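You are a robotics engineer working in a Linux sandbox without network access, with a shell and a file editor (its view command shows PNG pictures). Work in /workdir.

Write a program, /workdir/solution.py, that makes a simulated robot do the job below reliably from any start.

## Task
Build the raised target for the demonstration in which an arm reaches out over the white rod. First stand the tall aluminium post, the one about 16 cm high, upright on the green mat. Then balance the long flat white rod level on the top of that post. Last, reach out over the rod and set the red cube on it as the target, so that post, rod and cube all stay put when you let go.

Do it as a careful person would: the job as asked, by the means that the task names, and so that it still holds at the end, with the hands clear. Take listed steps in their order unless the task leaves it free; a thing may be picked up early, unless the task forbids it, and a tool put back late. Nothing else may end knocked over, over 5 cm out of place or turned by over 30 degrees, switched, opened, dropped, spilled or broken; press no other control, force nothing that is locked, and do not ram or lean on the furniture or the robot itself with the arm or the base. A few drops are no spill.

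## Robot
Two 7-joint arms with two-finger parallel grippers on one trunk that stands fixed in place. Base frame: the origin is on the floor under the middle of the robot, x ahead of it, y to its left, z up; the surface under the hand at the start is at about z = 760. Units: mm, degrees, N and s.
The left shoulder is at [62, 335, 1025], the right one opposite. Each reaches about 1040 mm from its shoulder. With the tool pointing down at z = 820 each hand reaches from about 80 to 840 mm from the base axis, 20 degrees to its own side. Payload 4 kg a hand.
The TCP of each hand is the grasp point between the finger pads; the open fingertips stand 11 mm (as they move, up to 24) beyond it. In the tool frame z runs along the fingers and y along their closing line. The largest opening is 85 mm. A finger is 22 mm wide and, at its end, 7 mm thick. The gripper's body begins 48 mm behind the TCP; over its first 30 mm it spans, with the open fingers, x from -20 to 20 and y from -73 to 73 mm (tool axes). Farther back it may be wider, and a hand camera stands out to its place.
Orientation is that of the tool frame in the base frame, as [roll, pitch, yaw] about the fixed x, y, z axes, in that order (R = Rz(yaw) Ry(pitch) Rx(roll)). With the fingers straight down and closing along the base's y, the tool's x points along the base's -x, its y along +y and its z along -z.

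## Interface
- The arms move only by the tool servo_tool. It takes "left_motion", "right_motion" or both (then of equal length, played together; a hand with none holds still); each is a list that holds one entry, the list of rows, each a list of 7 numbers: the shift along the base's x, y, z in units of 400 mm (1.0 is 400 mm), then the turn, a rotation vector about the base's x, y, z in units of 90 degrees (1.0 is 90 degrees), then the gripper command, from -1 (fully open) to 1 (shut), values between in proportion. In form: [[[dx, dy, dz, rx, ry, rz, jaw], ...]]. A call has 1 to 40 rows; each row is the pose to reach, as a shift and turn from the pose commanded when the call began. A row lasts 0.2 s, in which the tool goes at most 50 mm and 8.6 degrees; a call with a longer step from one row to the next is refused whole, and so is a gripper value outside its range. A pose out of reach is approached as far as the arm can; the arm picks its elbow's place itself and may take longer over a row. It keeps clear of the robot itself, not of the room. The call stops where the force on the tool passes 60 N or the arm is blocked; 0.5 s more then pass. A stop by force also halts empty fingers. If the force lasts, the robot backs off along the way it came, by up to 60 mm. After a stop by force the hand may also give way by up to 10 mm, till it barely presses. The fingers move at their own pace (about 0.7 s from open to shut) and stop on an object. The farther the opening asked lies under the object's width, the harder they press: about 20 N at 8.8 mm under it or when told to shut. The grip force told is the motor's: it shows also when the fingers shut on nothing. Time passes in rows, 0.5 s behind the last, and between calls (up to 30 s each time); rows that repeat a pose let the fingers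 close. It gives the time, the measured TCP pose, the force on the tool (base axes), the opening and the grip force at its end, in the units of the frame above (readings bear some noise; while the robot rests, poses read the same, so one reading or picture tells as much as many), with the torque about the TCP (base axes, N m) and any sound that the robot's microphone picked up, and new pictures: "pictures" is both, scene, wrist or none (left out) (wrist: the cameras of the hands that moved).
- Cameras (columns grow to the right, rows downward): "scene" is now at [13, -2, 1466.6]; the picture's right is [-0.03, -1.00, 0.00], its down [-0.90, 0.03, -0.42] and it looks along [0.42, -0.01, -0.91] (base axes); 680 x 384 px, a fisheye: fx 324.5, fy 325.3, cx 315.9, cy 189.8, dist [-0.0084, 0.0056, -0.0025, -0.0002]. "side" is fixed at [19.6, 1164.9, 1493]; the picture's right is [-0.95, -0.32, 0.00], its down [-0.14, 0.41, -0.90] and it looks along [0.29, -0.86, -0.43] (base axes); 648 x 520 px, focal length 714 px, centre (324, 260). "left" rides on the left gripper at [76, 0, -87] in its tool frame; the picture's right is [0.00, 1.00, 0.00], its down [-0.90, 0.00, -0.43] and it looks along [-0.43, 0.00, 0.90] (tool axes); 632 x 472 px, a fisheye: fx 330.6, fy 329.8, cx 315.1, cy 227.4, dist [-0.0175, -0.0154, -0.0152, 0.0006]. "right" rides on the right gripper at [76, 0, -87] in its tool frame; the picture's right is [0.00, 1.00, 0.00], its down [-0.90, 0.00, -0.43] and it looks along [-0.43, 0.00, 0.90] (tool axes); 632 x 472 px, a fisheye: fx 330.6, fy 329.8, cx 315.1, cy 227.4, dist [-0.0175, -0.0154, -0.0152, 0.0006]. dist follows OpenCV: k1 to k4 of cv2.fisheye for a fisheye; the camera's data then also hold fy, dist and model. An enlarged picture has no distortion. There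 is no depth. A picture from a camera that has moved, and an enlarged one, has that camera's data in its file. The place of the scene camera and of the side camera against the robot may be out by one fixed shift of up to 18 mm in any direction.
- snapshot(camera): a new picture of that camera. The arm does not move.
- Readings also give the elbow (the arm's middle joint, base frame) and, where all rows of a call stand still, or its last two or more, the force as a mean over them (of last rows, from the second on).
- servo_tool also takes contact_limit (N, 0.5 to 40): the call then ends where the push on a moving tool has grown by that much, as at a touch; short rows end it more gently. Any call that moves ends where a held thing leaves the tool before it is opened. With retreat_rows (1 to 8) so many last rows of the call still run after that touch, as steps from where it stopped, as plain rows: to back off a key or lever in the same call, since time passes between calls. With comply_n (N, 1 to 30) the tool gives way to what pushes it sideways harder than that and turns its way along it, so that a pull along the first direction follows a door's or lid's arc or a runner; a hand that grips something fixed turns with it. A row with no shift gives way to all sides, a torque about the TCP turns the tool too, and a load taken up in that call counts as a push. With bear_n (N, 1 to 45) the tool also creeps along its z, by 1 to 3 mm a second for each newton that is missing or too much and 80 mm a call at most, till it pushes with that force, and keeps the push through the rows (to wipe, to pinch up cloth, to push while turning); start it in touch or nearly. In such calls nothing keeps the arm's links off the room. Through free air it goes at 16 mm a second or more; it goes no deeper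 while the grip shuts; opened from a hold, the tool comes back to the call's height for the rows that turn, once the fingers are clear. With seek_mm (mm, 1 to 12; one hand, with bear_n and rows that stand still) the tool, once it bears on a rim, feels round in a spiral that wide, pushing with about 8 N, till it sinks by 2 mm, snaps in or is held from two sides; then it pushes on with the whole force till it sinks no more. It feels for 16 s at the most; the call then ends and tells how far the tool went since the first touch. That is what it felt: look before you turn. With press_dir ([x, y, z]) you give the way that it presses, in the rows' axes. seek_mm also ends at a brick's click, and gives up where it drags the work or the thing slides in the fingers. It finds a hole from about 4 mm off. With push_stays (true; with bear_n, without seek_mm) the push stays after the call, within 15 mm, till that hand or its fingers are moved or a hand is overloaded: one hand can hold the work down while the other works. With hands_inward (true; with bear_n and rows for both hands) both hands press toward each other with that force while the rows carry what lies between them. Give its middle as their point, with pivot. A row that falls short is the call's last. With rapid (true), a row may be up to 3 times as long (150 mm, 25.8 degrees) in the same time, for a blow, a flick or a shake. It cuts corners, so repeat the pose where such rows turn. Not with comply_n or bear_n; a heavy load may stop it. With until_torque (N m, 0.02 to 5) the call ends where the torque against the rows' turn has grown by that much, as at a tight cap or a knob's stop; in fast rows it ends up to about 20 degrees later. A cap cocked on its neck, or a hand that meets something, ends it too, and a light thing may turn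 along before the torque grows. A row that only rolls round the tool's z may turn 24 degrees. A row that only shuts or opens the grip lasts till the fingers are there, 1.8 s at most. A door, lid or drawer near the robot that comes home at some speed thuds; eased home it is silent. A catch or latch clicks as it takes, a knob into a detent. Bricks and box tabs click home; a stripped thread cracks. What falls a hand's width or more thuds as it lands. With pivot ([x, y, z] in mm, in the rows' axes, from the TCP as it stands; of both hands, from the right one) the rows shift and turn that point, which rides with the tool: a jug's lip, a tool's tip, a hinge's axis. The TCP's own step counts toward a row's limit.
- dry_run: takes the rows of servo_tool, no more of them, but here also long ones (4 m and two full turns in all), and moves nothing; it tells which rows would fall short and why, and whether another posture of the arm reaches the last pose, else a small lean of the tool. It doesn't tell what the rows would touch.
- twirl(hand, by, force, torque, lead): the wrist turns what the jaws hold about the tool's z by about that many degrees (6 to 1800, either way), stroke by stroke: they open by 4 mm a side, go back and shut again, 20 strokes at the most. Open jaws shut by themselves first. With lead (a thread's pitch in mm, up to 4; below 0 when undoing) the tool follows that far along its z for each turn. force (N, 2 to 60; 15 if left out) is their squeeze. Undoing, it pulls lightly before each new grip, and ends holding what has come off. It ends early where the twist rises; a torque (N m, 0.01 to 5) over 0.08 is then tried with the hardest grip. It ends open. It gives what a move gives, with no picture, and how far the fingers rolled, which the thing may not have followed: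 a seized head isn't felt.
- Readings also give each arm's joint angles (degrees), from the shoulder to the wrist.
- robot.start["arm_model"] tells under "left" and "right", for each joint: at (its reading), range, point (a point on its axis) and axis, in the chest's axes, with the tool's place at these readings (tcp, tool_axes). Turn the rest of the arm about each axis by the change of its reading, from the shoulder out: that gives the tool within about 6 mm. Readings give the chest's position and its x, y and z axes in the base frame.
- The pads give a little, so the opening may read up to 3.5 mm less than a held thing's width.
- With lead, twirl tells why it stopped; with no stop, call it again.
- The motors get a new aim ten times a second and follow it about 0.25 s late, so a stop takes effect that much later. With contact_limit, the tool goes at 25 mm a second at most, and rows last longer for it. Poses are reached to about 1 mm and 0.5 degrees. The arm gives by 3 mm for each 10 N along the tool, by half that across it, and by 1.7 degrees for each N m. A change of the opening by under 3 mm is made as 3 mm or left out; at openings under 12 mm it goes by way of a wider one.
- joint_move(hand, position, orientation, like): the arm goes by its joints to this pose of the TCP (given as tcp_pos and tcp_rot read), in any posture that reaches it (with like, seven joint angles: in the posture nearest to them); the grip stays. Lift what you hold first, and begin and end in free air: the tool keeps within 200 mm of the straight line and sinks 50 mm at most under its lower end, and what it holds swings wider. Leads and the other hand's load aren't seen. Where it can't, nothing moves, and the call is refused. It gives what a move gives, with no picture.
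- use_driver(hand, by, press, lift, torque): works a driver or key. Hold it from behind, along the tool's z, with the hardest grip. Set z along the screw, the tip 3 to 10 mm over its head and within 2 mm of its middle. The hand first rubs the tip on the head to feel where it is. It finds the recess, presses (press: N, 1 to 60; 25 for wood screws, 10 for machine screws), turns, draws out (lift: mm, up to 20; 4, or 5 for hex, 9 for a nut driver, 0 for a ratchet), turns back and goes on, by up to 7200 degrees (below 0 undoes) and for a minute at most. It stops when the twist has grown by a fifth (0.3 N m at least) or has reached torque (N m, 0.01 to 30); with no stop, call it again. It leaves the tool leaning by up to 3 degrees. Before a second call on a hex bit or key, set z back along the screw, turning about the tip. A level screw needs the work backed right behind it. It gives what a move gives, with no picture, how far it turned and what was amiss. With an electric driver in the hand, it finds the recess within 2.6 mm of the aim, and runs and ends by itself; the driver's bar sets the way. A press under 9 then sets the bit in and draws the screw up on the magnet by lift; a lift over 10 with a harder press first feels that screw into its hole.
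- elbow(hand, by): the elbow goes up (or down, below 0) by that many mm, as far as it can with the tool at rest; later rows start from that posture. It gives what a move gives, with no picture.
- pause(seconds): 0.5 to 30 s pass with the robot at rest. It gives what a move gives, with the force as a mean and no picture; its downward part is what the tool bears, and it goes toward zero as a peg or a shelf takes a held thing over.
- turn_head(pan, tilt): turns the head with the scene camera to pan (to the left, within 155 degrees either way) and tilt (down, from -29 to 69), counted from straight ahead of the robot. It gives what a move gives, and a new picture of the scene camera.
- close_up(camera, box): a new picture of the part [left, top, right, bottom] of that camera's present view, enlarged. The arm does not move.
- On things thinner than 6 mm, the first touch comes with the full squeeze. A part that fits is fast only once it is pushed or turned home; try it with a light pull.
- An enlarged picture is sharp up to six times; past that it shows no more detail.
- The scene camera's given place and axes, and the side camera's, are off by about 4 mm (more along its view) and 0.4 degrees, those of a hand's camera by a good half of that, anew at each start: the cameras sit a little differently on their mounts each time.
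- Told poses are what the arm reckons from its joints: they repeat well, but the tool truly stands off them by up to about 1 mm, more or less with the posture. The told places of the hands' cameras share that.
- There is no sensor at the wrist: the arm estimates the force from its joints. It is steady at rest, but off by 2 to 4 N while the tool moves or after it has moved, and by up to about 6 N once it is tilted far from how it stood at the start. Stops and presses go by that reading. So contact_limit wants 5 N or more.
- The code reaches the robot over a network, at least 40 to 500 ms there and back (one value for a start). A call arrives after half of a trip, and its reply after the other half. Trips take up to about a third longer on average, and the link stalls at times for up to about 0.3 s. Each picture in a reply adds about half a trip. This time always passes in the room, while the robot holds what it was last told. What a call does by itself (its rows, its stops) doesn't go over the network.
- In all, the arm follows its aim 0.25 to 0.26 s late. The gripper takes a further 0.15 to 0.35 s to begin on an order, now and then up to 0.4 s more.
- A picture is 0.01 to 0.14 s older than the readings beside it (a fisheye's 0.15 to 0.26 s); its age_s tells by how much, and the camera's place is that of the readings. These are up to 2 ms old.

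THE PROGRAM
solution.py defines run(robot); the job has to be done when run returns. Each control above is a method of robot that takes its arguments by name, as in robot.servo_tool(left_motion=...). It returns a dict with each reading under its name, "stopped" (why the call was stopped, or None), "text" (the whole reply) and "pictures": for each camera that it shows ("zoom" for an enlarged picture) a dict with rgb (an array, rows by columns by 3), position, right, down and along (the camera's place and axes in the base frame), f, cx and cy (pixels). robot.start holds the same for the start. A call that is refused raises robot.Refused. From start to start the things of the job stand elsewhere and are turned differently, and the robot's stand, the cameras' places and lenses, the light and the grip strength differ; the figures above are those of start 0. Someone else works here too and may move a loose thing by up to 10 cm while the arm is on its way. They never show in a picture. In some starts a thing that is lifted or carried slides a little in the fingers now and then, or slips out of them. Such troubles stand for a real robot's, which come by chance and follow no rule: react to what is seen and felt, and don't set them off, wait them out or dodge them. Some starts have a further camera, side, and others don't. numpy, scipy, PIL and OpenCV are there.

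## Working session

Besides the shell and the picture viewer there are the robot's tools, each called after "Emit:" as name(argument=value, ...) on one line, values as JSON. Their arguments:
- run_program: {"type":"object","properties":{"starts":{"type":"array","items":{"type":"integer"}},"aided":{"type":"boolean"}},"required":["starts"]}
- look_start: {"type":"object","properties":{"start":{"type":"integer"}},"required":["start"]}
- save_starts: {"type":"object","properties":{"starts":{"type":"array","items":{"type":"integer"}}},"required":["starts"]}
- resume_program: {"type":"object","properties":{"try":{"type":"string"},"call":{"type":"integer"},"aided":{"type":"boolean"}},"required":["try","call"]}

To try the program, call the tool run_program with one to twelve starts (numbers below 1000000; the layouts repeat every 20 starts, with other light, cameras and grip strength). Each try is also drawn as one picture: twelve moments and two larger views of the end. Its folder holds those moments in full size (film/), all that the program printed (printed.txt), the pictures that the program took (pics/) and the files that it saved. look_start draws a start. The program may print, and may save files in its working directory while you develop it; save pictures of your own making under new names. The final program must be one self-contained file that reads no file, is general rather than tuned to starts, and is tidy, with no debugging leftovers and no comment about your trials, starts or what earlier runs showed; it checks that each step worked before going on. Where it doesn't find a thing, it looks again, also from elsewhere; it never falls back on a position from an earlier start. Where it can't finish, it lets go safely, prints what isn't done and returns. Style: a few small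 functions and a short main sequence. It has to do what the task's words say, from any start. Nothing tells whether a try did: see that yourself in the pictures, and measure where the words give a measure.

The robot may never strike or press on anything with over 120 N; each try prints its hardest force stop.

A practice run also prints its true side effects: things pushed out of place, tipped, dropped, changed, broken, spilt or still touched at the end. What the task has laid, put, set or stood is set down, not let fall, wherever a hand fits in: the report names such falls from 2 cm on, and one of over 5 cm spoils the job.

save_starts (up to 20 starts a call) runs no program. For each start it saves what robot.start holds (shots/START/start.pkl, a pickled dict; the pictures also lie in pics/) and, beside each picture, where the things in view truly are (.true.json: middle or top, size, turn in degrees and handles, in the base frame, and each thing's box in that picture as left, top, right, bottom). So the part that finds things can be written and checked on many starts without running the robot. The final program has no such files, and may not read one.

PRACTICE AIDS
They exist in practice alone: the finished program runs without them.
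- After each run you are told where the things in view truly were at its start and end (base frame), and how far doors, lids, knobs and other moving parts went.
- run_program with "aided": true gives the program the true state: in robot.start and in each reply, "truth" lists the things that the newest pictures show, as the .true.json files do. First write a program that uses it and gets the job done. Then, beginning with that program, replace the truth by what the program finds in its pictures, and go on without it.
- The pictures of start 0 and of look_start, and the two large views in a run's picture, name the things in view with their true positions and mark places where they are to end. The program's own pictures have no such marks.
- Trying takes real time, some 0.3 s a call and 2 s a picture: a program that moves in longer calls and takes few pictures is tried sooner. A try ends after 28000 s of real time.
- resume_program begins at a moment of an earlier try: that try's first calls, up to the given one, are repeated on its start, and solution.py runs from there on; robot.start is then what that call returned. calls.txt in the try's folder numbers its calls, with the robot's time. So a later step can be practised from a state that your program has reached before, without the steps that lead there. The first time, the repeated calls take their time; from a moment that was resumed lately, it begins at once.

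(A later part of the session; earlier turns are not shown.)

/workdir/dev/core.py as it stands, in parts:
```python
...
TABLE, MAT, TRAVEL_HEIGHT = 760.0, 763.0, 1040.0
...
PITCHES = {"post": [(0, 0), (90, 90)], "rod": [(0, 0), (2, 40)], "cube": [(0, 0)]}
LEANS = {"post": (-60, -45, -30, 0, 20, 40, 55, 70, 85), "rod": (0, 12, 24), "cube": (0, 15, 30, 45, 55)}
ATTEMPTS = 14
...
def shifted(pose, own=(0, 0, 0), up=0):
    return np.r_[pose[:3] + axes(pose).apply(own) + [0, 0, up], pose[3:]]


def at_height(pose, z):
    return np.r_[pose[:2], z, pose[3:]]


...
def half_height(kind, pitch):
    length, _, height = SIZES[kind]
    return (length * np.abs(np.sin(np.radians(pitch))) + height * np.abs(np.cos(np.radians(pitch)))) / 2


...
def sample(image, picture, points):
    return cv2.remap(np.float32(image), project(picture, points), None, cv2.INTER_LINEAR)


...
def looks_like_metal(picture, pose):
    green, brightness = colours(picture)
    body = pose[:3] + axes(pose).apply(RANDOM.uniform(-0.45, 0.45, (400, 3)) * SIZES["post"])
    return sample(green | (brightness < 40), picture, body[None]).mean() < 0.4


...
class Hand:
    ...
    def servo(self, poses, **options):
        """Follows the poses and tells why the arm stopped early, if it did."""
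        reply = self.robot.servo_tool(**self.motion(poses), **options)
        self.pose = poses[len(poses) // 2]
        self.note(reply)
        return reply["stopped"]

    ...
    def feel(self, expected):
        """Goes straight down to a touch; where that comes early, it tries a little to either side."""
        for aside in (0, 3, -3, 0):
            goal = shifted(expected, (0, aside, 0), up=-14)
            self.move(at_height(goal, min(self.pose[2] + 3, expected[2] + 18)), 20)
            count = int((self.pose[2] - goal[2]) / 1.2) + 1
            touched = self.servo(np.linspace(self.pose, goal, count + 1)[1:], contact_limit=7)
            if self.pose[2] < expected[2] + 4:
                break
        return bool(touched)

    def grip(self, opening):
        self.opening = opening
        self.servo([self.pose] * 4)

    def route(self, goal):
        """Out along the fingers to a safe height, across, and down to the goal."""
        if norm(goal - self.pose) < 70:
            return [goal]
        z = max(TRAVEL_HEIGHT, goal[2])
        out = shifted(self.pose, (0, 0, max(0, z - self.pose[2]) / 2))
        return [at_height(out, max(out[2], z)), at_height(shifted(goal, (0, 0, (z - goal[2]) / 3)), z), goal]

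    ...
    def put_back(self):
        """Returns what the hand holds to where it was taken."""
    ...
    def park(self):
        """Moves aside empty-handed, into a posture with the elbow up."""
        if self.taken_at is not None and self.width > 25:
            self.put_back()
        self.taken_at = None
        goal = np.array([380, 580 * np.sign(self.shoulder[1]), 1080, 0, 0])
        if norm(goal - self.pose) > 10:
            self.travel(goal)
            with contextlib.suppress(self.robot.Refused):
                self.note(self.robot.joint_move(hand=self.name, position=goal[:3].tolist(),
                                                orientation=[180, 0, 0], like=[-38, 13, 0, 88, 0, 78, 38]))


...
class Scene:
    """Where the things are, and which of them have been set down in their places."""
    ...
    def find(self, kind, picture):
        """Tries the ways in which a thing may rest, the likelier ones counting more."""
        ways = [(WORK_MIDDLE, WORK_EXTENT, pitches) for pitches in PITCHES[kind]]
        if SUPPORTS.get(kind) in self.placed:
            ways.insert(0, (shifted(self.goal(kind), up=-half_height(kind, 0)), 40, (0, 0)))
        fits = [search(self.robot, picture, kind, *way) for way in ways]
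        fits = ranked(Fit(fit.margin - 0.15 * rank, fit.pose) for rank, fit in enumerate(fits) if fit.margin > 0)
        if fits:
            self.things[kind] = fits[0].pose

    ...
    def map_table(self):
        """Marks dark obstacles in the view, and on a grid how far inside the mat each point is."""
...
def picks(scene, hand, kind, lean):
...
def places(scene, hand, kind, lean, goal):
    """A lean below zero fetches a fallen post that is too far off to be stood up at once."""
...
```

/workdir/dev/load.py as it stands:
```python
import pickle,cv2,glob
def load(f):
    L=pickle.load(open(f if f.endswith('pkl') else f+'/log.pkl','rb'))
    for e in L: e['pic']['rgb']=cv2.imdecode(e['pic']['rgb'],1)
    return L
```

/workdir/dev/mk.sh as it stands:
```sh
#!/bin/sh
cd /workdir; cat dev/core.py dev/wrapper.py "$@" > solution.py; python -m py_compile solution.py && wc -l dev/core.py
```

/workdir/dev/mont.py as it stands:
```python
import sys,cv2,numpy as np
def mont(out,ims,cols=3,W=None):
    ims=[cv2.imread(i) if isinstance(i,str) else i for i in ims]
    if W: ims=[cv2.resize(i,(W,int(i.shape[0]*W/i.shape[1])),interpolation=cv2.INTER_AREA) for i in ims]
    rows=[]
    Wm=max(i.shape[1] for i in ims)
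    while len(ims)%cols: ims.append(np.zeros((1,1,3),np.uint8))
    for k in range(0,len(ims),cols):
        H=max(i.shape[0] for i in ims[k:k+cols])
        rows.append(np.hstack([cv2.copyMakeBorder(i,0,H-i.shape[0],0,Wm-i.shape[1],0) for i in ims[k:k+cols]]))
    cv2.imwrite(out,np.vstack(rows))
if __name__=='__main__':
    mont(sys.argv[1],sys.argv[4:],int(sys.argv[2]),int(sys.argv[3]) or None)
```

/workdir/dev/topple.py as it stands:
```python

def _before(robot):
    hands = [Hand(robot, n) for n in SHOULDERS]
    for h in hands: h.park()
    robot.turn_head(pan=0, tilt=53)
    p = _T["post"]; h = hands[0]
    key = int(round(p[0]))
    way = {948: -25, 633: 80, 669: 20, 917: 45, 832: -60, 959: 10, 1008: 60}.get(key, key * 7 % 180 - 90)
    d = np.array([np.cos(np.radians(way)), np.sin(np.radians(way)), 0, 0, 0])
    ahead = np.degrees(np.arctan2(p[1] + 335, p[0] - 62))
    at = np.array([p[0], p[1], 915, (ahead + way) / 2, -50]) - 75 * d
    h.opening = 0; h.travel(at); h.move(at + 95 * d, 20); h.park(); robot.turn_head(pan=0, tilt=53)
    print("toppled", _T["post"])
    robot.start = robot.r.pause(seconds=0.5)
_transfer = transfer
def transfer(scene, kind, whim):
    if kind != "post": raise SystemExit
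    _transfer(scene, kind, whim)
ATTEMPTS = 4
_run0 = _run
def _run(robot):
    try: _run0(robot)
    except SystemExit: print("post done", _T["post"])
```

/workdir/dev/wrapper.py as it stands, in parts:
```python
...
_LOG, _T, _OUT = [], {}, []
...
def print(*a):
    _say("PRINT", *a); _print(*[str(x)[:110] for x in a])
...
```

```bash
cd /workdir && python - <<'E'
s=open('dev/core.py').read()
s=s.replace("""    return sample(green | (brightness < 40), picture, body[None]).mean() < 0.4""","""    return sample(green | (brightness < 0.2 * np.percentile(brightness, 95)), picture, body[None]).mean() < 0.4""")
open('dev/core.py','w').write(s)
E
cat > dev/t13.py <<'E'
import sys,pickle; sys.path.insert(0,'dev')
import numpy as np
np.set_printoptions(suppress=True,precision=0,linewidth=200)
from over import load
import core as C
L=load('runs/013_start14')
class R: start={n+k:v for n in('left','right') for k,v in (('_tcp_rot',[180,0,0]),('_tcp_pos',[380,580*(1 if n=='left' else -1),1080]),('_gripper_width',85),('_elbow',[0,0,1300]))}
s=C.Scene(R()); s.view=L[54]['pic']; s.map_table()
s.things={'post':np.array([645,146,780,29,90.]),'rod':np.array([421,-60,764,89,0.]),'cube':np.array([760,-137,775,19,0.])}
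s.post_foot=np.array([0,500,780,0,0.])
goal=s.goal('post'); print(goal)
for h in s.hands:
  for lean in C.LEANS['post']:
    p=sorted(C.picks(s,h,'post',lean),key=lambda o:o[0]); e=sorted(C.places(s,h,'post',lean,goal),key=lambda o:o[0])[:1]
    print(h.name,lean,[(int(a),b) for a,b in p],[(int(a),b) for a,b in e])
E
python dev/t13.py
```

```text
[634. 146. 843.   0.   0.]
right -60 [(81, array([645., 146., 780.,  29., -90.])), (27153, array([645., 146., 780., 209., -90.]))] [(30, array([634., 146., 783., 105., -90.]))]
right -45 [(52, array([645., 146., 780.,  29., -90.])), (34682, array([645., 146., 780., 209., -90.]))] [(23, array([634., 146., 783., 105., -90.]))]
right -30 [(203, array([645., 146., 780.,  29., -90.])), (40710, array([645., 146., 780., 209., -90.]))] [(23, array([634., 146., 783.,  30., -90.]))]
right 0 [] [(2483, array([634., 146., 843.,  30.,   0.]))]
right 20 [] [(2, array([634., 146., 843.,  45.,   0.]))]
right 40 [] [(2, array([634., 146., 843.,  30.,   0.]))]
right 55 [] [(10, array([634., 146., 843., -15.,   0.]))]
right 70 [(21258, array([645., 146., 780.,  29.,  90.]))] [(12, array([634., 146., 843.,  30.,   0.]))]
right 85 [(11637, array([645., 146., 780.,  29.,  90.]))] [(22, array([634., 146., 843.,  90.,   0.]))]
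left -60 [(84, array([645., 146., 780.,  29., -90.])), (7290, array([ 645.,  146.,  780., -151.,  -90.]))] [(17, array([634., 146., 783., -60., -90.]))]
left -45 [(56, array([645., 146., 780.,  29., -90.])), (13523, array([ 645.,  146.,  780., -151.,  -90.]))] [(29, array([634., 146., 783., -90., -90.]))]
left -30 [(207, array([645., 146., 780.,  29., -90.])), (18749, array([ 645.,  146.,  780., -151.,  -90.]))] [(27, array([634., 146., 783.,  30., -90.]))]
left 0 [] [(14, array([634., 146., 843., -30.,   0.]))]
left 20 [] [(0, array([634., 146., 843., -15.,   0.]))]
left 40 [] [(0, array([634., 146., 843., -15.,   0.]))]
left 55 [] [(5, array([634., 146., 843., -15.,   0.]))]
left 70 [(2629, array([645., 146., 780.,  29.,  90.]))] [(12, array([634., 146., 843., -90.,   0.]))]
left 85 [(62, array([645., 146., 780.,  29.,  90.]))] [(16, array([ 634.,  146.,  843., -105.,    0.]))]
```

```bash
cd /workdir && python - <<'E'
s=open('dev/core.py').read()
s=s.replace("""        return [at_height(out, max(out[2], z)), at_height(shifted(goal, (0, 0, (z - goal[2]) / 3)), z), goal]""",
"""        over = np.r_[shifted(goal, (0, 0, (z - goal[2]) / 3))[:2], z, goal[3], -abs(goal[4])]
        return [at_height(out, max(out[2], z)), over, goal]""")
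s=s.replace("""            ways.insert(0, (shifted(self.goal(kind), up=-half_height(kind, 0)), 40, (0, 0)))
""","""            ways.insert(0, (shifted(self.goal(kind), up=-half_height(kind, 0)), 40, (0, 0)))
        if kind == "post" and self.post_foot.any():
            ways[1] = (at_height(self.post_foot, TABLE), 230, (90, 90))
""")
open('dev/core.py','w').write(s)
t=open('dev/topple.py').read()
t=t.replace("""    p = _T["post"]; h""","""    p = _T["post"]; _T["foot"] = np.r_[p[:3], 0, 0]; h""")
t+='''
_init = Scene.__init__
def _i(s, r): _init(s, r); s.post_foot = _T["foot"]
Scene.__init__ = _i
'''
open('dev/topple.py','w').write(t)
E
dev/mk.sh dev/topple.py
```

```text
702 dev/core.py
```

Emit:
run_program(starts=[14,19,7], aided=true)

```text
start 14: the program ran to its end; ended at 268 s after 101 calls; force stops 0; side effects: none; picture: runs/014_start14/film.png
truly, at the start (base frame, mm): aluminium profile post middle [633.0, -143.0, 840.0], turned 66.0 degrees; green grid mat middle [786.0, 60.0, 761.0], turned -90.0 degrees; white rod middle [410.0, -60.0, 764.0], turned 89.0 degrees; aluminium post top top [633.0, -143.0, 920.0], turned 64.0 degrees; red cube middle [743.0, -137.0, 775.0], turned 19.0 degrees; paper letter x middle [648.0, 287.0, 762.0], turned -90.0 degrees; grave key middle [537.0, -409.0, 791.0], slid to -0.0 (shut 0.0, open 3.0); esc key middle [557.0, -399.0, 793.0], slid to -0.0 (shut 0.0, open 3.0); tab key middle [522.0, -422.0, 790.0], slid to -0.0 (shut 0.0, open 3.0); caps key middle [506.0, -432.0, 788.0], slid to -0.0 (shut 0.0, open 3.0); ctrl key middle [471.0, -447.0, 785.0], slid to -0.0 (shut 0.0, open 3.0); shift key middle [492.0, -445.0, 787.0], slid to -0.0 (shut 0.0, open 3.0); media web key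 middle [585.0, -390.0, 793.0], slid to -0.0 (shut 0.0, open 1.0); one key middle [546.0, -426.0, 791.0], slid to -0.0 (shut 0.0, open 3.0); grey ball stand middle [749.0, 67.0, 794.0], turned -90.0 degrees; letter q key middle [533.0, -443.0, 790.0], slid to -0.0 (shut 0.0, open 3.0)
truly, at the end (base frame, mm): aluminium profile post middle [634.0, 144.0, 843.0], turned -90.0 degrees; green grid mat middle [786.0, 60.0, 761.0], turned -90.0 degrees; white rod middle [410.0, -60.0, 764.0], turned 89.0 degrees; aluminium post top top [634.0, 144.0, 923.0], turned -92.0 degrees; red cube middle [743.0, -137.0, 775.0], turned 19.0 degrees; alt key middle [494.0, -492.0, 785.0], slid to -0.0 (shut 0.0, open 3.0); space key middle [529.0, -562.0, 785.0], slid to -0.0 (shut 0.0, open 3.0); fn key middle [483.0, -471.0, 785.0], slid to -0.0 (shut 0.0, open 3.0); letter c key middle [523.0, -507.0, 787.0], slid to -0.0 (shut 0.0, open 3.0); letter v key middle [531.0, -524.0, 787.0], slid to -0.0 (shut 0.0, open 3.0); letter x key middle [514.0, -490.0, 787.0], slid to -0.0 (shut 0.0, open 3.0); ctrl key middle [471.0, -447.0, 785.0], slid to -0.0 (shut 0.0, open 3.0); letter b key middle [540.0, -541.0, 787.0], slid to -0.0 (shut 0.0, open 3.0); letter z key middle [505.0, -473.0, 787.0], slid to -0.0 (shut 0.0, open 3.0); letter n key middle [548.0, -558.0, 787.0], slid to -0.0 (shut 0.0, open 3.0); shift key middle [492.0, -445.0, 787.0], slid to -0.0 (shut 0.0, open 3.0)
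truly, parts that move: grave key slides from 0 (shut) to 3 (open) mm: -0 at the start, -0 to -0 on the way, -0 at the end; esc key slides from 0 (shut) to 3 (open) mm: -0 at the start, -0 to -0 on the way, -0 at the end; tab key slides from 0 (shut) to 3 (open) mm: -0 at the start, -0 to -0 on the way, -0 at the end; caps key slides from 0 (shut) to 3 (open) mm: -0 at the start, -0 to -0 on the way, -0 at the end; ctrl key slides from 0 (shut) to 3 (open) mm: -0 at the start, -0 to -0 on the way, -0 at the end; shift key slides from 0 (shut) to 3 (open) mm: -0 at the start, -0 to -0 on the way, -0 at the end; media web key slides from 0 (shut) to 1 (open) mm: -0 at the start, -0 to -0 on the way, -0 at the end; one key slides from 0 (shut) to 3 (open) mm: -0 at the start, -0 to -0 on the way, -0 at the end
toppled [665. -41. 783.  68.  90.]
post done [634. 144. 843. -90.   0.]

start 19: the program ran to its end; ended at 165 s after 154 calls; force stops 0; side effects: post tipped; picture: runs/014_start19/film.png
truly, at the start (base frame, mm): aluminium profile post middle [927.0, -245.0, 840.0], turned 21.0 degrees; green grid mat middle [786.0, 110.0, 761.0], turned -90.0 degrees; white rod middle [466.0, 67.0, 764.0], turned -84.0 degrees; aluminium post top top [927.0, -245.0, 920.0], turned 19.0 degrees; red cube middle [713.0, -259.0, 775.0], turned 63.0 degrees; grave key middle [537.0, -359.0, 791.0], slid to -0.0 (shut 0.0, open 3.0); tab key middle [522.0, -372.0, 790.0], slid to -0.0 (shut 0.0, open 3.0); esc key middle [557.0, -349.0, 793.0], slid to -0.0 (shut 0.0, open 3.0); caps key middle [506.0, -382.0, 788.0], slid to -0.0 (shut 0.0, open 3.0); ctrl key middle [472.0, -397.0, 785.0], slid to -0.0 (shut 0.0, open 3.0); shift key middle [492.0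, -395.0, 787.0], slid to -0.0 (shut 0.0, open 3.0); one key middle [546.0, -376.0, 791.0], slid to -0.0 (shut 0.0, open 3.0); media web key middle [585.0, -340.0, 793.0], slid to -0.0 (shut 0.0, open 1.0); letter q key middle [533.0, -393.0, 790.0], slid to -0.0 (shut 0.0, open 3.0); letter a key middle [518.0, -406.0, 788.0], slid to -0.0 (shut 0.0, open 3.0); fn key middle [483.0, -421.0, 785.0], slid to -0.0 (shut 0.0, open 3.0)
truly, at the end (base frame, mm): aluminium profile post middle [965.0, -343.0, 780.0], turned 21.0 degrees; green grid mat middle [786.0, 110.0, 761.0], turned -90.0 degrees; white rod middle [466.0, 67.0, 764.0], turned -84.0 degrees; aluminium post top top [995.0, -418.0, 780.0], turned 21.0 degrees; red cube middle [713.0, -259.0, 775.0], turned 63.0 degrees; space key middle [529.0, -512.0, 785.0], slid to -0.0 (shut 0.0, open 3.0); alt key middle [494.0, -442.0, 785.0], slid to -0.0 (shut 0.0, open 3.0); letter b key middle [540.0, -491.0, 787.0], slid to -0.0 (shut 0.0, open 3.0); letter n key middle [548.0, -508.0, 787.0], slid to -0.0 (shut 0.0, open 3.0); letter v key middle [531.0, -474.0, 787.0], slid to -0.0 (shut 0.0, open 3.0); letter m key middle [557.0, -525.0, 787.0], slid to -0.0 (shut 0.0, open 3.0); right alt key middle [564.0, -582.0, 785.0], slid to -0.0 (shut 0.0, open 3.0); letter c key middle [523.0, -457.0, 787.0], slid to -0.0 (shut 0.0, open 3.0); comma key middle [565.0, -542.0, 787.0], slid to -0.0 (shut 0.0, open 3.0); fn key middle [483.0, -421.0, 785.0], slid to -0.0 (shut 0.0, open 3.0); letter x key middle [514.0, -440.0, 787.0], slid to -0.0 (shut 0.0, open 3.0)
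truly, parts that move: grave key slides from 0 (shut) to 3 (open) mm: -0 at the start, -0 to -0 on the way, -0 at the end; tab key slides from 0 (shut) to 3 (open) mm: -0 at the start, -0 to -0 on the way, -0 at the end; esc key slides from 0 (shut) to 3 (open) mm: -0 at the start, -0 to -0 on the way, -0 at the end; caps key slides from 0 (shut) to 3 (open) mm: -0 at the start, -0 to -0 on the way, -0 at the end; ctrl key slides from 0 (shut) to 3 (open) mm: -0 at the start, -0 to -0 on the way, -0 at the end; shift key slides from 0 (shut) to 3 (open) mm: -0 at the start, -0 to -0 on the way, -0 at the end; one key slides from 0 (shut) to 3 (open) mm: -0 at the start, -0 to -0 on the way, -0 at the end; media web key slides from 0 (shut) to 1 (open) mm: -0 at the start, -0 to -0 on the way, -0 at the end
toppled [ 965. -343.  780.   21.   90.]
Setback: the post is out of reach
Setback: the post is out of reach
Setback: the post is out of reach
Setback: the post is out of reach
Not in place: post, rod, cube

start 7: the program ran to its end; ended at 243 s after 115 calls; force stops 0; side effects: post tipped; picture: runs/014_start7/film.png
truly, at the start (base frame, mm): aluminium profile post middle [815.0, -242.0, 840.0], turned 133.0 degrees; green grid mat middle [843.0, 66.0, 761.0], turned 95.0 degrees; white rod middle [430.0, 90.0, 764.0], turned -81.0 degrees; aluminium post top top [815.0, -242.0, 920.0], turned 131.0 degrees; red cube middle [491.0, -245.0, 775.0], turned -24.0 degrees; esc key middle [507.0, -349.0, 793.0], slid to -0.0 (shut 0.0, open 3.0); grave key middle [487.0, -359.0, 791.0], slid to -0.0 (shut 0.0, open 3.0); tab key middle [472.0, -372.0, 790.0], slid to -0.0 (shut 0.0, open 3.0); media web key middle [535.0, -340.0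, 793.0], slid to -0.0 (shut 0.0, open 1.0); caps key middle [456.0, -382.0, 788.0], slid to -0.0 (shut 0.0, open 3.0); one key middle [496.0, -376.0, 791.0], slid to -0.0 (shut 0.0, open 3.0); shift key middle [442.0, -395.0, 787.0], slid to -0.0 (shut 0.0, open 3.0); ctrl key middle [422.0, -397.0, 785.0], slid to -0.0 (shut 0.0, open 3.0); media mail key middle [544.0, -357.0, 793.0], slid to -0.0 (shut 0.0, open 1.0); letter q key middle [483.0, -393.0, 790.0], slid to -0.0 (shut 0.0, open 3.0); function one key middle [524.0, -383.0, 793.0], slid to -0.0 (shut 0.0, open 3.0)
truly, at the end (base frame, mm): aluminium profile post middle [671.0, 119.0, 783.0], turned 140.0 degrees; green grid mat middle [843.0, 66.0, 761.0], turned 95.0 degrees; white rod middle [430.0, 90.0, 764.0], turned -81.0 degrees; aluminium post top top [722.0, 180.0, 783.0], turned 140.0 degrees; red cube middle [491.0, -245.0, 775.0], turned -24.0 degrees; black notched shim middle [727.0, 18.0, 764.0], turned 94.0 degrees; black notched shim middle [811.0, 24.0, 764.0], turned 94.0 degrees; grey ball stand middle [881.0, 61.0, 794.0], turned 94.0 degrees; paper letter x middle [597.0, 337.0, 762.0], turned -90.0 degrees; blue cube middle [620.0, 700.0, 775.0], turned -79.0 degrees; media web key middle [535.0, -340.0, 793.0], slid to -0.0 (shut 0.0, open 1.0); yellow cube middle [640.0, 755.0, 775.0], turned -88.0 degrees; red ball middle [695.0, 620.0, 777.0], turned -90.0 degrees; media mail key middle [544.0, -357.0, 793.0], slid to -0.0 (shut 0.0, open 1.0); esc key middle [507.0, -349.0, 793.0], slid to -0.0 (shut 0.0, open 3.0); yellow ball middle [703.0, 580.0, 777.0], turned -90.0 degrees
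truly, parts that move: esc key slides from 0 (shut) to 3 (open) mm: -0 at the start, -0 to -0 on the way, -0 at the end; grave key slides from 0 (shut) to 3 (open) mm: -0 at the start, -0 to -0 on the way, -0 at the end; tab key slides from 0 (shut) to 3 (open) mm: -0 at the start, -0 to -0 on the way, -0 at the end; media web key slides from 0 (shut) to 1 (open) mm: -0 at the start, -0 to -0 on the way, -0 at the end; caps key slides from 0 (shut) to 3 (open) mm: -0 at the start, -0 to -0 on the way, -0 at the end; one key slides from 0 (shut) to 3 (open) mm: -0 at the start, -0 to -0 on the way, -0 at the end; shift key slides from 0 (shut) to 3 (open) mm: -0 at the start, -0 to -0 on the way, -0 at the end; ctrl key slides from 0 (shut) to 3 (open) mm: -0 at the start, -0 to -0 on the way, -0 at the end
toppled [ 890. -173.  780.  133.   90.]
Setback: stopped in row 5 (right hand): the held thing left the tool; the commanded pose is now the measured one
Setback: stopped in row 1 (right hand): the held thing left the tool; the commanded pose is now the measured one
Setback: stopped in row 5 (right hand): the held thing left the tool; the commanded pose is now the measured one
Setback: the rows must be a list of 1 to 40 entries
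Not in place: post, rod, cube
```

```bash
cd /workdir && grep -vE "^\s+fit (survey|find|approach)" runs/014_start7/log.txt | sed -E 's/ q \[[^]]*\]//; s/ +/ /g' | awk 'f||/PLAN/{f=1;print}' | grep -v "park" | cut -c1-150 | head -110
```

```text
PLAN post right -60 [ 902.6 -179.1 780. 43. -90. ] [686. 138. 783. 45. -90.]
#26 68.2 approach servo_tool right [ 810.6 -265.2 1039.8] [180. -30. 43.] w 84.8 F [-3. -1. -1.] e 1287 
#27 70.0 approach servo_tool right [ 823.9 -251.1 913.9] [-180. -30. 43.] w 84.8 F [-1. -2. -1.] e 1253 
PLAN post right -60 [ 887.3 -172.6 780. 43.1 -90. ] [686. 138. 783. 45. -90.]
#31 76.0 approach servo_tool right [ 810.4 -245.7 913.5] [-180. -30. 43.] w 84.8 F [-2. -2. -2.] e 1267 
#34 82.6 take servo_tool right [ 825.8 -229.2 835.3] [180. -30. 43.] w 84.8 F [-1. -1. -1.] e 1224 
 fit take pic13 post 0.62 [ 888.5 -172.1 776.3 43.1 -90. ] err [-1.5 0.9 -3.7 0.1]
#36 86.7 take servo_tool right [ 850.1 -208.5 788.6] [180. -30. 43.] w 84.8 F [-2. -2. -1.] e 1176 lim 
#37 88.7 take servo_tool right [ 850. -208.8 788.7] [180. -30. 43.] w 40.0 F [-4. -4. 1.] e 1175 
 TRUTH post [ 890. -173. 791. 133. 90.]
#38 89.8 servo_tool right [ 849.4 -208.9 799.9] [-180. -30. 43.] w 40.0 F [-4. -2. -3.] e 1181 
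 TRUTH post [ 891. -174. 864. 133. 90.]
#39 91.4 servo_tool right [ 850.8 -209.4 872.2] [180. -30. 43.] w 40.0 F [-1. -2. -5.] e 1213 
 TRUTH post [ 688. -173. 863. 134. 90.]
#40 94.9 servo_tool right [ 647.5 -208.7 871.9] [-180. -30. 44.] w 40.0 F [-1. -2. -4.] e 1348 
 TRUTH post [689. 138. 862. 135. 90.]
#41 100.0 servo_tool right [649.1 101. 870.7] [180. -30. 45.] w 40.0 F [-1. -2. -4.] e 1307 
#42 100.9 put servo_tool right [648. 100.9 871.3] [180. -30. 45.] w 40.0 F [-1. -2. -4.] e 1307 
 TRUTH post [688. 138. 801. 135. 90.]
#43 102.5 put servo_tool right [648.9 99.8 809.6] [-180. -30. 45.] w 40.0 F [-2. -1. -4.] e 1277 
 TRUTH post [688. 138. 783. 135. 90.]
#44 107.2 put servo_tool right [648.4 100.6 791.6] [-180. -30. 45.] w 40.0 F [-2. -3. -1.] e 1268 lim stopped in row 20 (right hand): the force on the
#45 108.7 put servo_tool right [648.5 100.7 791.8] [-180. -30. 45.] w 64.4 F [-1. -2. -1.] e 1268 
#46 110.7 put servo_tool right [619.8 72.2 861.1] [180. -30. 45.] w 64.4 F [-0. -2. -2.] e 1326 
 dry left_motion left hand would fall short: row 3, 4, 7 (row 3: joint 4 at its end (1 is at the shoulder); short by 30.0 mm and 2.0 degrees; another 
 dry left_motion left hand would fall short: row 3, 4, 7 (row 3: joint 4 at its end (1 is at the shoulder); short by 30.0 mm and 2.0 degrees; another 
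PLAN post right -60 [700.3 136.1 780. 45.1 -90. ] [690. 138. 783. 75. -90.]
#64 148.4 approach servo_tool right [ 611.3 46. 1039.4] [180. -30. 45.] w 85.2 F [-3. -2. -1.] e 1380 
#65 150.1 approach servo_tool right [625. 61.7 913.8] [180. -30. 45.] w 85.2 F [-2. -2. -1.] e 1340 
 dry left_motion left hand would fall short: row 3, 9, 10, 11 (row 3: joint 4 at its end (1 is at the shoulder); short by 10.0 mm and 1.0 degrees; ano
 dry left_motion left hand would fall short: row 3 (row 3: joint 4 at its end (1 is at the shoulder); short by 10.0 mm and 1.0 degrees; another postur
PLAN post right -60 [685.4 138.1 780. 45.1 -90. ] [690. 138. 783. 75. -90.]
#71 157.8 approach servo_tool right [610.7 62.5 914.5] [180. -30. 45.] w 85.2 F [-1. -2. -0.] e 1347 
#74 165.2 take servo_tool right [628. 80.9 834.9] [180. -30. 45.] w 85.2 F [-1. -2. -1.] e 1301 
 fit take pic28 post 0.77 [685.7 138.3 780.1 45.2 -90. ] err [-2.3 0.3 -2.9 0.2]
#76 168.9 take servo_tool right [647.6 100.2 788.4] [180. -30. 45.] w 85.2 F [-1. -2. -2.] e 1261 lim 
#77 171.3 take servo_tool right [648.1 100.1 788.3] [-180. -30. 45.] w 40.0 F [-2. -3. -0.] e 1261 
 TRUTH post [688. 138. 794. 135. 90.]
#78 172.3 servo_tool right [647.7 100. 799.4] [-180. -30. 45.] w 40.0 F [-2. -3. -4.] e 1267 
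 TRUTH post [687. 137. 783. 135. 90.]
#79 174.3 servo_tool right [648.7 100.2 872.9] [180. -30. 45.] w 0.0 F [-2. -2. -1.] e 1302 stopped in row 5 (right hand): the held thing left the too
PRINT Setback: stopped in row 5 (right hand): the held thing left the tool; the commanded pose is now the measured one
PRINT Setback: stopped in row 1 (right hand): the held thing left the tool; the commanded pose is now the measured one
 dry left_motion left hand would fall short: row 3, 4, 7 (row 3: joint 4 at its end (1 is at the shoulder); short by 29.0 mm and 2.0 degrees; another 
 dry left_motion left hand would fall short: row 3, 4, 7 (row 3: joint 4 at its end (1 is at the shoulder); short by 29.0 mm and 2.0 degrees; another 
PLAN post right -60 [698.8 134.7 780. 45.4 -90. ] [690. 138. 783. 75. -90.]
#95 210.1 approach servo_tool right [ 609.4 44.2 1039.6] [-180. -30. 45.] w 84.8 F [-2. -2. -2.] e 1381 
#96 211.8 approach servo_tool right [624.3 59.1 913.7] [-180. -30. 45.] w 84.8 F [-2. -1. -1.] e 1341 
 dry left_motion left hand would fall short: row 3 (row 3: joint 4 at its end (1 is at the shoulder); short by 9.0 mm and 1.0 degrees; another posture
 dry left_motion left hand would fall short: row 3, 9, 10, 11 (row 3: joint 4 at its end (1 is at the shoulder); short by 9.0 mm and 1.0 degrees; anot
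PLAN post right -60 [684.3 137.1 780. 45.5 -90. ] [690. 138. 783. 75. -90.]
#102 218.6 approach servo_tool right [609.8 61.1 914.6] [-180. -30. 46.] w 84.8 F [-1. -1. -1.] e 1347 
#105 226.0 take servo_tool right [627.2 79.1 835. ] [180. -30. 46.] w 84.8 F [-2. -2. -2.] e 1302 
 fit take pic40 post 0.77 [685.1 137. 779.5 45.5 -90. ] err [-1.9 -0. -3.5 0.5]
#107 230.0 take servo_tool right [647.7 99.3 788.3] [-180. -30. 45.] w 84.8 F [-2. -3. 0.] e 1261 lim 
#108 232.0 take servo_tool right [648. 99.3 788.6] [-180. -30. 45.] w 40.0 F [-1. -2. -0.] e 1262 
 TRUTH post [688. 137. 795. 135. 90.]
#109 233.6 servo_tool right [648.1 99.4 801.2] [180. -30. 45.] w 40.0 F [-1. -4. -4.] e 1268 
 TRUTH post [681. 127. 783. 135. 90.]
#110 235.1 servo_tool right [648.7 99.5 872. ] [180. -30. 45.] w 29.6 F [-2. -3. -1.] e 1302 stopped in row 5 (right hand): the held thing left the to
PRINT Setback: stopped in row 5 (right hand): the held thing left the tool; the commanded pose is now the measured one
 TRUTH post [684. 131. 783. 135. 90.]
 TRUTH post [675. 123. 783. 140. 90.]
 TRUTH post [671. 119. 783. 140. 90.]
PRINT Setback: the rows must be a list of 1 to 40 entries
PRINT Not in place: post, rod, cube
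```

```bash
cd /workdir && python - <<'E'
s=open('dev/core.py').read()
s=s.replace("""            count = int((self.pose[2] - goal[2]) / 1.2) + 1
            touched = self.servo(np.linspace(self.pose, goal, count + 1)[1:], contact_limit=7)""",
"""            touched = self.servo(np.linspace(self.pose, goal, 28)[1:], contact_limit=7)""")
s=s.replace("""        if self.taken_at is not None and self.width > 25:
            self.put_back()
        self.taken_at = None
""","""        if self.taken_at is not None and self.holds():
            self.put_back()
        self.taken_at = None
""")
s=s.replace("""    def route(self, goal):""","""    def holds(self):
        self.grip(0)
        return self.width > 25

    def route(self, goal):""")
s=s.replace("(-60, -45, -30, 0, 20, 40, 55, 70, 85)","(-60, -45, -30, 0, 20, 40, 55, 70, 85, 95)")
open('dev/core.py','w').write(s)
E
dev/mk.sh dev/topple.py
```

```text
705 dev/core.py
```

Emit:
run_program(starts=[7], aided=true)

```text
start 7: the program ran to its end; ended at 377 s after 190 calls; force stops 0; side effects: post tipped; picture: runs/015_start7/film.png
truly, at the start (base frame, mm): aluminium profile post middle [815.0, -242.0, 840.0], turned 133.0 degrees; green grid mat middle [843.0, 66.0, 761.0], turned 95.0 degrees; white rod middle [430.0, 90.0, 764.0], turned -81.0 degrees; aluminium post top top [815.0, -242.0, 920.0], turned 131.0 degrees; red cube middle [491.0, -245.0, 775.0], turned -24.0 degrees; esc key middle [507.0, -349.0, 793.0], slid to -0.0 (shut 0.0, open 3.0); grave key middle [487.0, -359.0, 791.0], slid to -0.0 (shut 0.0, open 3.0); tab key middle [472.0, -372.0, 790.0], slid to -0.0 (shut 0.0, open 3.0); media web key middle [535.0, -340.0, 793.0], slid to -0.0 (shut 0.0, open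 1.0); caps key middle [456.0, -382.0, 788.0], slid to -0.0 (shut 0.0, open 3.0); one key middle [496.0, -376.0, 791.0], slid to -0.0 (shut 0.0, open 3.0); shift key middle [442.0, -395.0, 787.0], slid to -0.0 (shut 0.0, open 3.0); ctrl key middle [422.0, -397.0, 785.0], slid to -0.0 (shut 0.0, open 3.0); media mail key middle [544.0, -357.0, 793.0], slid to -0.0 (shut 0.0, open 1.0); letter q key middle [483.0, -393.0, 790.0], slid to -0.0 (shut 0.0, open 3.0); function one key middle [524.0, -383.0, 793.0], slid to -0.0 (shut 0.0, open 3.0)
truly, at the end (base frame, mm): aluminium profile post middle [729.0, 99.0, 783.0], turned 135.0 degrees; green grid mat middle [843.0, 66.0, 761.0], turned 95.0 degrees; white rod middle [430.0, 90.0, 764.0], turned -81.0 degrees; aluminium post top top [785.0, 155.0, 783.0], turned 135.0 degrees; red cube middle [491.0, -245.0, 775.0], turned -24.0 degrees; space key middle [479.0, -512.0, 785.0], slid to -0.0 (shut 0.0, open 3.0); right alt key middle [514.0, -582.0, 785.0], slid to -0.0 (shut 0.0, open 3.0); letter m key middle [507.0, -525.0, 787.0], slid to -0.0 (shut 0.0, open 3.0); letter n key middle [498.0, -508.0, 787.0], slid to -0.0 (shut 0.0, open 3.0); comma key middle [515.0, -542.0, 787.0], slid to -0.0 (shut 0.0, open 3.0); letter b key middle [490.0, -491.0, 787.0], slid to -0.0 (shut 0.0, open 3.0); dot key middle [524.0, -559.0, 787.0], slid to -0.0 (shut 0.0, open 3.0); letter v key middle [481.0, -474.0, 787.0], slid to -0.0 (shut 0.0, open 3.0); menu key middle [525.0, -603.0, 785.0], slid to -0.0 (shut 0.0, open 3.0); slash key middle [532.0, -575.0, 787.0], slid to -0.0 (shut 0.0, open 3.0); letter j key middle [519.0, -508.0, 788.0], slid to -0.0 (shut 0.0, open 3.0)
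truly, parts that move: esc key slides from 0 (shut) to 3 (open) mm: -0 at the start, -0 to -0 on the way, -0 at the end; grave key slides from 0 (shut) to 3 (open) mm: -0 at the start, -0 to -0 on the way, -0 at the end; tab key slides from 0 (shut) to 3 (open) mm: -0 at the start, -0 to -0 on the way, -0 at the end; media web key slides from 0 (shut) to 1 (open) mm: -0 at the start, -0 to -0 on the way, -0 at the end; caps key slides from 0 (shut) to 3 (open) mm: -0 at the start, -0 to -0 on the way, -0 at the end; one key slides from 0 (shut) to 3 (open) mm: -0 at the start, -0 to -0 on the way, -0 at the end; shift key slides from 0 (shut) to 3 (open) mm: -0 at the start, -0 to -0 on the way, -0 at the end; ctrl key slides from 0 (shut) to 3 (open) mm: -0 at the start, -0 to -0 on the way, -0 at the end
toppled [ 889. -174.  780.  133.   90.]
Setback: the post is not where it was expected
Setback: the post is not where it was expected
Not in place: post, rod, cube
```

```bash
cd /workdir && grep -vE "^\s+fit (survey|find|approach)" runs/015_start7/log.txt | sed -E 's/ q \[[^]]*\]//; s/ +/ /g' | awk 'f||/PLAN/{f=1;print}' | grep -vE "survey>park( servo| joint)|approach servo|take servo" | cut -c1-150 | tail -n +16 | head -60
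```

```text
#43 108.6 put servo_tool right [651.8 100.1 791.3] [180. -30. 45.] w 40.0 F [-1. -3. -2.] e 1266 lim stopped in row 21 (right hand): the force on the 
#44 110.7 put servo_tool right [651.7 100.1 791.3] [180. -30. 45.] w 64.4 F [-0. -2. -2.] e 1266 
#45 112.5 put servo_tool right [622.9 71.1 860.2] [180. -30. 45.] w 64.4 F [-0. -2. -0.] e 1325 
 dry left_motion left hand would fall short: row 3 (row 3: joint 4 at its end (1 is at the shoulder); short by 16.0 mm and 1.0 degrees; another postur
 dry left_motion left hand would fall short: row 3 (row 3: joint 4 at its end (1 is at the shoulder); short by 16.0 mm and 1.0 degrees; another postur
PLAN post right -45 [704.6 135.8 780. 44.8 -90. ] [690. 138. 783. 90. -90.]
PLAN post left 95 [687.2 135.3 780. 44.9 90. ] [690. 138. 843. -60. 0.]
#65 158.1 approach>park servo_tool right [ 569.5 1.2 1080.4] [180. -45. 45.] w 85.2 F [-3. -3. -1.] e 1425 
#66 162.9 approach>park servo_tool right [ 380.3 -579.8 1079.7] [180. 0. 0.] w 85.2 F [-1. -1. -1.] e 1435 
#67 164.0 approach>park joint_move right [ 380.4 -579.6 1079.6] [180. 0. 0.] w 85.2 F [-2. -1. -1.] e 1435 
 fit take pic24 post 0.52 [694.2 139.3 787. 44.6 90. ] err [ 1.2 1.3 4. -0.4]
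 TRUTH post [694. 138. 794. 134. 90.]
#76 183.3 servo_tool left [723.6 167.8 799.4] [-180. -5. 45.] w 40.0 F [ 0. -2. -2.] e 1217 
 TRUTH post [693. 138. 958. 134. 90.]
#77 186.3 servo_tool left [722.6 167.8 963.9] [180. -5. 45.] w 40.0 F [ 0. -2. -3.] e 1253 
 TRUTH post [691. 167. 920. 82. 0.]
#78 191.6 servo_tool left [686.1 167.3 963.3] [ -3. -85. 175.] w 40.0 F [-3. 2. -1.] e 894 
#79 194.0 elbow left [686.2 167.4 963.5] [ -3. -85. 175.] w 40.0 F [-3. 1. -1.] e 1088 
 TRUTH post [688. 140. 920. 30. 0.]
#80 197.2 servo_tool left [685.5 145.2 963.3] [ 2. -85. 118.] w 40.0 F [-1. 4. 1.] e 837 
#81 198.1 elbow left [685.6 145.2 963.6] [ 2. -85. 118.] w 40.0 F [-1. 4. 1.] e 838 
 fit put pic25 post 0.41 [686.7 141.8 923.3 -59.9 -0.8] err [-1.3 1.8 3.3 0.1]
PRINT Setback: the post is not where it was expected
 TRUTH post [688. 141. 940. 30. 1.]
#84 201.4 survey>park>put_back servo_tool left [685.2 145.5 983.7] [ -5. -85. 125.] w 40.0 F [-2. 4. -0.] e 846 
#85 202.4 survey>park>put_back elbow left [685.6 145.5 983.9] [ -5. -85. 125.] w 40.0 F [-2. 4. 0.] e 846 
 TRUTH post [678. 150. 961. 108. 67.]
#86 207.3 survey>park>put_back servo_tool left [713.4 161.8 983.7] [180. -28. 18.] w 40.0 F [ 0. -1. -3.] e 1113 
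 TRUTH post [678. 151. 959. 108. 67.]
#87 208.3 survey>park>put_back servo_tool left [712.8 162.7 981.5] [180. -28. 18.] w 40.0 F [ 0. -2. -3.] e 1116 
#88 209.2 survey>park>put_back servo_tool left [712. 163. 979.8] [180. -28. 18.] w 40.0 F [ 0. -1. -4.] e 1107 lim 
 TRUTH post [676. 150. 955. 107. 68.]
#89 210.3 survey>park>put_back servo_tool left [711.4 161. 976.9] [-180. -28. 18.] w 40.0 F [ 0. -0. -2.] e 1101 
 TRUTH post [676. 149. 953. 107. 67.]
#90 211.1 survey>park>put_back servo_tool left [711.4 160.8 975.9] [-180. -28. 18.] w 40.0 F [-0. -1. -2.] e 1109 lim 
#91 212.2 survey>park>put_back servo_tool left [711.2 161.2 973.9] [-180. -27. 18.] w 40.0 F [-1. -2. -2.] e 1101 
#92 213.0 survey>park>put_back servo_tool left [711.5 161.2 973.4] [-180. -27. 18.] w 40.0 F [-0. -1. -3.] e 1108 lim 
#93 214.1 survey>park>put_back servo_tool left [710.6 161.2 972. ] [-180. -27. 18.] w 40.0 F [-0. -1. -2.] e 1101 
#94 214.9 survey>park>put_back servo_tool left [710.6 160.7 971.4] [-180. -27. 18.] w 40.0 F [-1. -2. -3.] e 1109 lim 
 TRUTH post [691. 155. 783. 107. 90.]
#95 216.4 survey>park>put_back servo_tool left [710.8 161.1 971.1] [180. -27. 18.] w 65.6 F [-2. -1. 0.] e 1111 
#96 218.2 survey>park>put_back servo_tool left [ 677.6 148.9 1036.2] [-180. -27. 17.] w 65.6 F [-0. 1. 0.] e 1144 
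 dry left_motion left hand would fall short: row 2, 3, 4, 5, 6, 7, 9 (row 2: joint 6, 7 at its end (1 is at the shoulder); short by 89.0 mm and 3.0 de
 dry left_motion left hand would fall short: row 2, 3, 4, 5, 6, 7 (row 2: joint 6, 7 at its end (1 is at the shoulder); short by 89.0 mm and 3.0 degre
PLAN post right -60 [702.7 153.2 780. 16.7 -90. ] [686. 138. 783. 45. -90.]
 dry left_motion left hand would fall short: row 2, 3, 4, 5, 6, 7, 8, 9, 10, 11 (row 2: the arm would meet the other arm; short by 90.0 mm and 3.0 deg
 dry left_motion left hand would fall short: row 2, 3, 4, 5, 6, 7, 8 (row 2: the arm would meet the other arm; short by 90.0 mm and 3.0 degrees; anoth
 dry left_motion left hand would fall short: row 5, 6, 7, 8, 9, 10 (row 5: joint 6 at its end (1 is at the shoulder); short by 5.0 mm and 2.0 degrees;
 dry left_motion left hand would fall short: row 5, 6, 7, 8, 9, 10 (row 5: joint 6 at its end (1 is at the shoulder); short by 5.0 mm and 2.0 degrees;
 dry left_motion left hand would fall short: row 9, 10, 11, 12 (row 9: the arm would meet the other arm; short by 159.0 mm and 0.0 degrees; another po
 dry left_motion left hand would fall short: row 6, 7, 8, 9, 11 (row 6: the arm would meet the other arm; short by 10.0 mm and 1.0 degrees; another po
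 dry left_motion left hand would fall short: row 6, 7, 8, 9 (row 6: the arm would meet the other arm; short by 10.0 mm and 1.0 degrees; another postur
 dry left_motion left hand would fall short: row 9, 10, 11 (row 9: the arm would meet the other arm; short by 159.0 mm and 0.0 degrees; another postur
 dry right_motion right hand would fall short: row 4, 5, 6, 7, 11, 12, 13, 14, 15, 16 (row 4: joint 4 at its end (1 is at the shoulder); short by 2.0 
 dry right_motion right hand would fall short: row 4, 5, 6, 7, 11, 12, 13, 14 (row 4: joint 4 at its end (1 is at the shoulder); short by 2.0 mm and 6
PLAN post right -60 [688.7 155.2 780. 16.9 -90. ] [686. 138. 783. 45. -90.]
 fit take pic38 post 0.77 [689.2 155.4 779.8 16.9 -90. ] err [-1.8 0.4 -3.2 -0.1]
 TRUTH post [690. 156. 793. 107. 90.]
#134 268.7 servo_tool right [637. 140. 799.8] [-180. -30. 17.] w 40.0 F [-2. -1. -4.] e 1252 
 TRUTH post [692. 154. 867. 107. 90.]
```

```bash
cd /workdir && for d in 013_start15 013_start17 014_start14 015_start7; do echo == $d; grep -E "fit put|^#.* e (8|9|10[0-2])[0-9]+ |^#.*put servo" runs/$d/log.txt | sed -E 's/ +/ /g' | awk '/-8[0-9]\. |fit put/' | cut -c1-150 | head -9; done
```

```text
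== 013_start15
#77 174.2 servo_tool left [567. 266.8 967.2] [178. -85. 32.] w 40.1 F [ 0. -1. -1.] e 978 q [ 92 96 91 132 40 -14 -134] 
 fit put pic29 post 0.43 [572.7 210.4 923. 30.5 -0.8] err [1.7 2.4 2. 0.5]
#81 182.7 put servo_tool left [569.1 205.8 967.7] [180. -84. 30.] w 40.1 F [ 0. -2. -0.] e 1165 q [ 91 70 66 124 -91 -25 5] 
#82 184.3 put servo_tool left [568.8 205.1 905.8] [-180. -84. 29.] w 40.1 F [-0. -2. 0.] e 1104 q [ 90 78 60 122 -93 -26 -2] 
#83 188.6 put servo_tool left [568.4 204.5 889.5] [-180. -85. 29.] w 40.1 F [ 1. -2. 3.] e 1089 q [ 89 80 59 121 -94 -26 -4] lim stopped in row 18 (le
#84 190.5 put servo_tool left [568.5 204.8 889.7] [179. -84. 31.] w 64.3 F [ 1. -2. 3.] e 1093 q [ 89 80 59 121 -93 -26 -4] 
#85 192.5 put servo_tool left [498.9 165.8 897.8] [179. -84. 31.] w 64.3 F [ 1. -2. 3.] e 1143 q [ 97 73 51 123 -109 -36 10] 
== 013_start17
 fit put pic28 post 0.44 [ 623.9 182.4 922.2 -104.5 -0.6] err [ 0.9 -2.6 -1.8 0.5]
#78 203.6 put servo_tool left [622.6 188.4 968.3] [ 178. -85. -103.] w 40.0 F [-1. 5. 3.] e 1165 q [ -15 71 -4 52 114 -109 -53] 
#79 205.6 put servo_tool left [622.4 188.2 905.7] [-177. -84. -108.] w 40.0 F [-1. 5. 2.] e 1123 q [ -15 77 -3 50 115 -108 -48] 
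#80 210.7 put servo_tool left [622.6 188.5 886.8] [ 179. -85. -105.] w 40.0 F [-0. 4. 4.] e 1103 q [ -14 79 -3 48 115 -108 -48] lim stopped in row 21 
#81 212.3 put servo_tool left [622.6 188.6 886.7] [ 179. -85. -105.] w 64.5 F [0. 4. 4.] e 1103 q [ -14 79 -3 48 115 -108 -48] 
#82 214.4 put servo_tool left [644.6 266.1 894. ] [ 179. -85. -104.] w 64.5 F [-1. 4. 5.] e 1049 q [ -20 87 -2 27 113 -118 -59] 
#83 217.8 survey>park servo_tool left [654.7 302.2 971.9] [-177. -85. -108.] w 64.5 F [-1. 4. 6.] e 1025 q [ -27 91 -72 15 171 -118 -81] 
== 014_start14
 fit put pic29 post 0.51 [633.2 151.1 922.9 -89.8 -0.2] err [0.2 2.1 1.9 0.2]
== 015_start7
#78 191.6 servo_tool left [686.1 167.3 963.3] [ -3. -85. 175.] w 40.0 F [-3. 2. -1.] e 894 q [ 71 107 88 126 -16 -62 -97] 
#80 197.2 servo_tool left [685.5 145.2 963.3] [ 2. -85. 118.] w 40.0 F [-1. 4. 1.] e 837 q [ 31 116 106 100 -41 -117 -115] 
#81 198.1 elbow left [685.6 145.2 963.6] [ 2. -85. 118.] w 40.0 F [-1. 4. 1.] e 838 q [ 31 116 106 100 -40 -117 -115] 
 fit put pic25 post 0.41 [686.7 141.8 923.3 -59.9 -0.8] err [-1.3 1.8 3.3 0.1]
#83 200.4 survey>park servo_tool left [685.6 145.2 963.6] [ 2. -85. 118.] w 40.0 F [-2. 4. 1.] e 838 q [ 31 116 106 100 -40 -117 -115] 
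#84 201.4 survey>park>put_back servo_tool left [685.2 145.5 983.7] [ -5. -85. 125.] w 40.0 F [-2. 4. -0.] e 846 q [ 30 114 109 101 -40 -118 -117] 
#85 202.4 survey>park>put_back elbow left [685.6 145.5 983.9] [ -5. -85. 125.] w 40.0 F [-2. 4. 0.] e 846 q [ 30 114 109 101 -40 -118 -117] 
```

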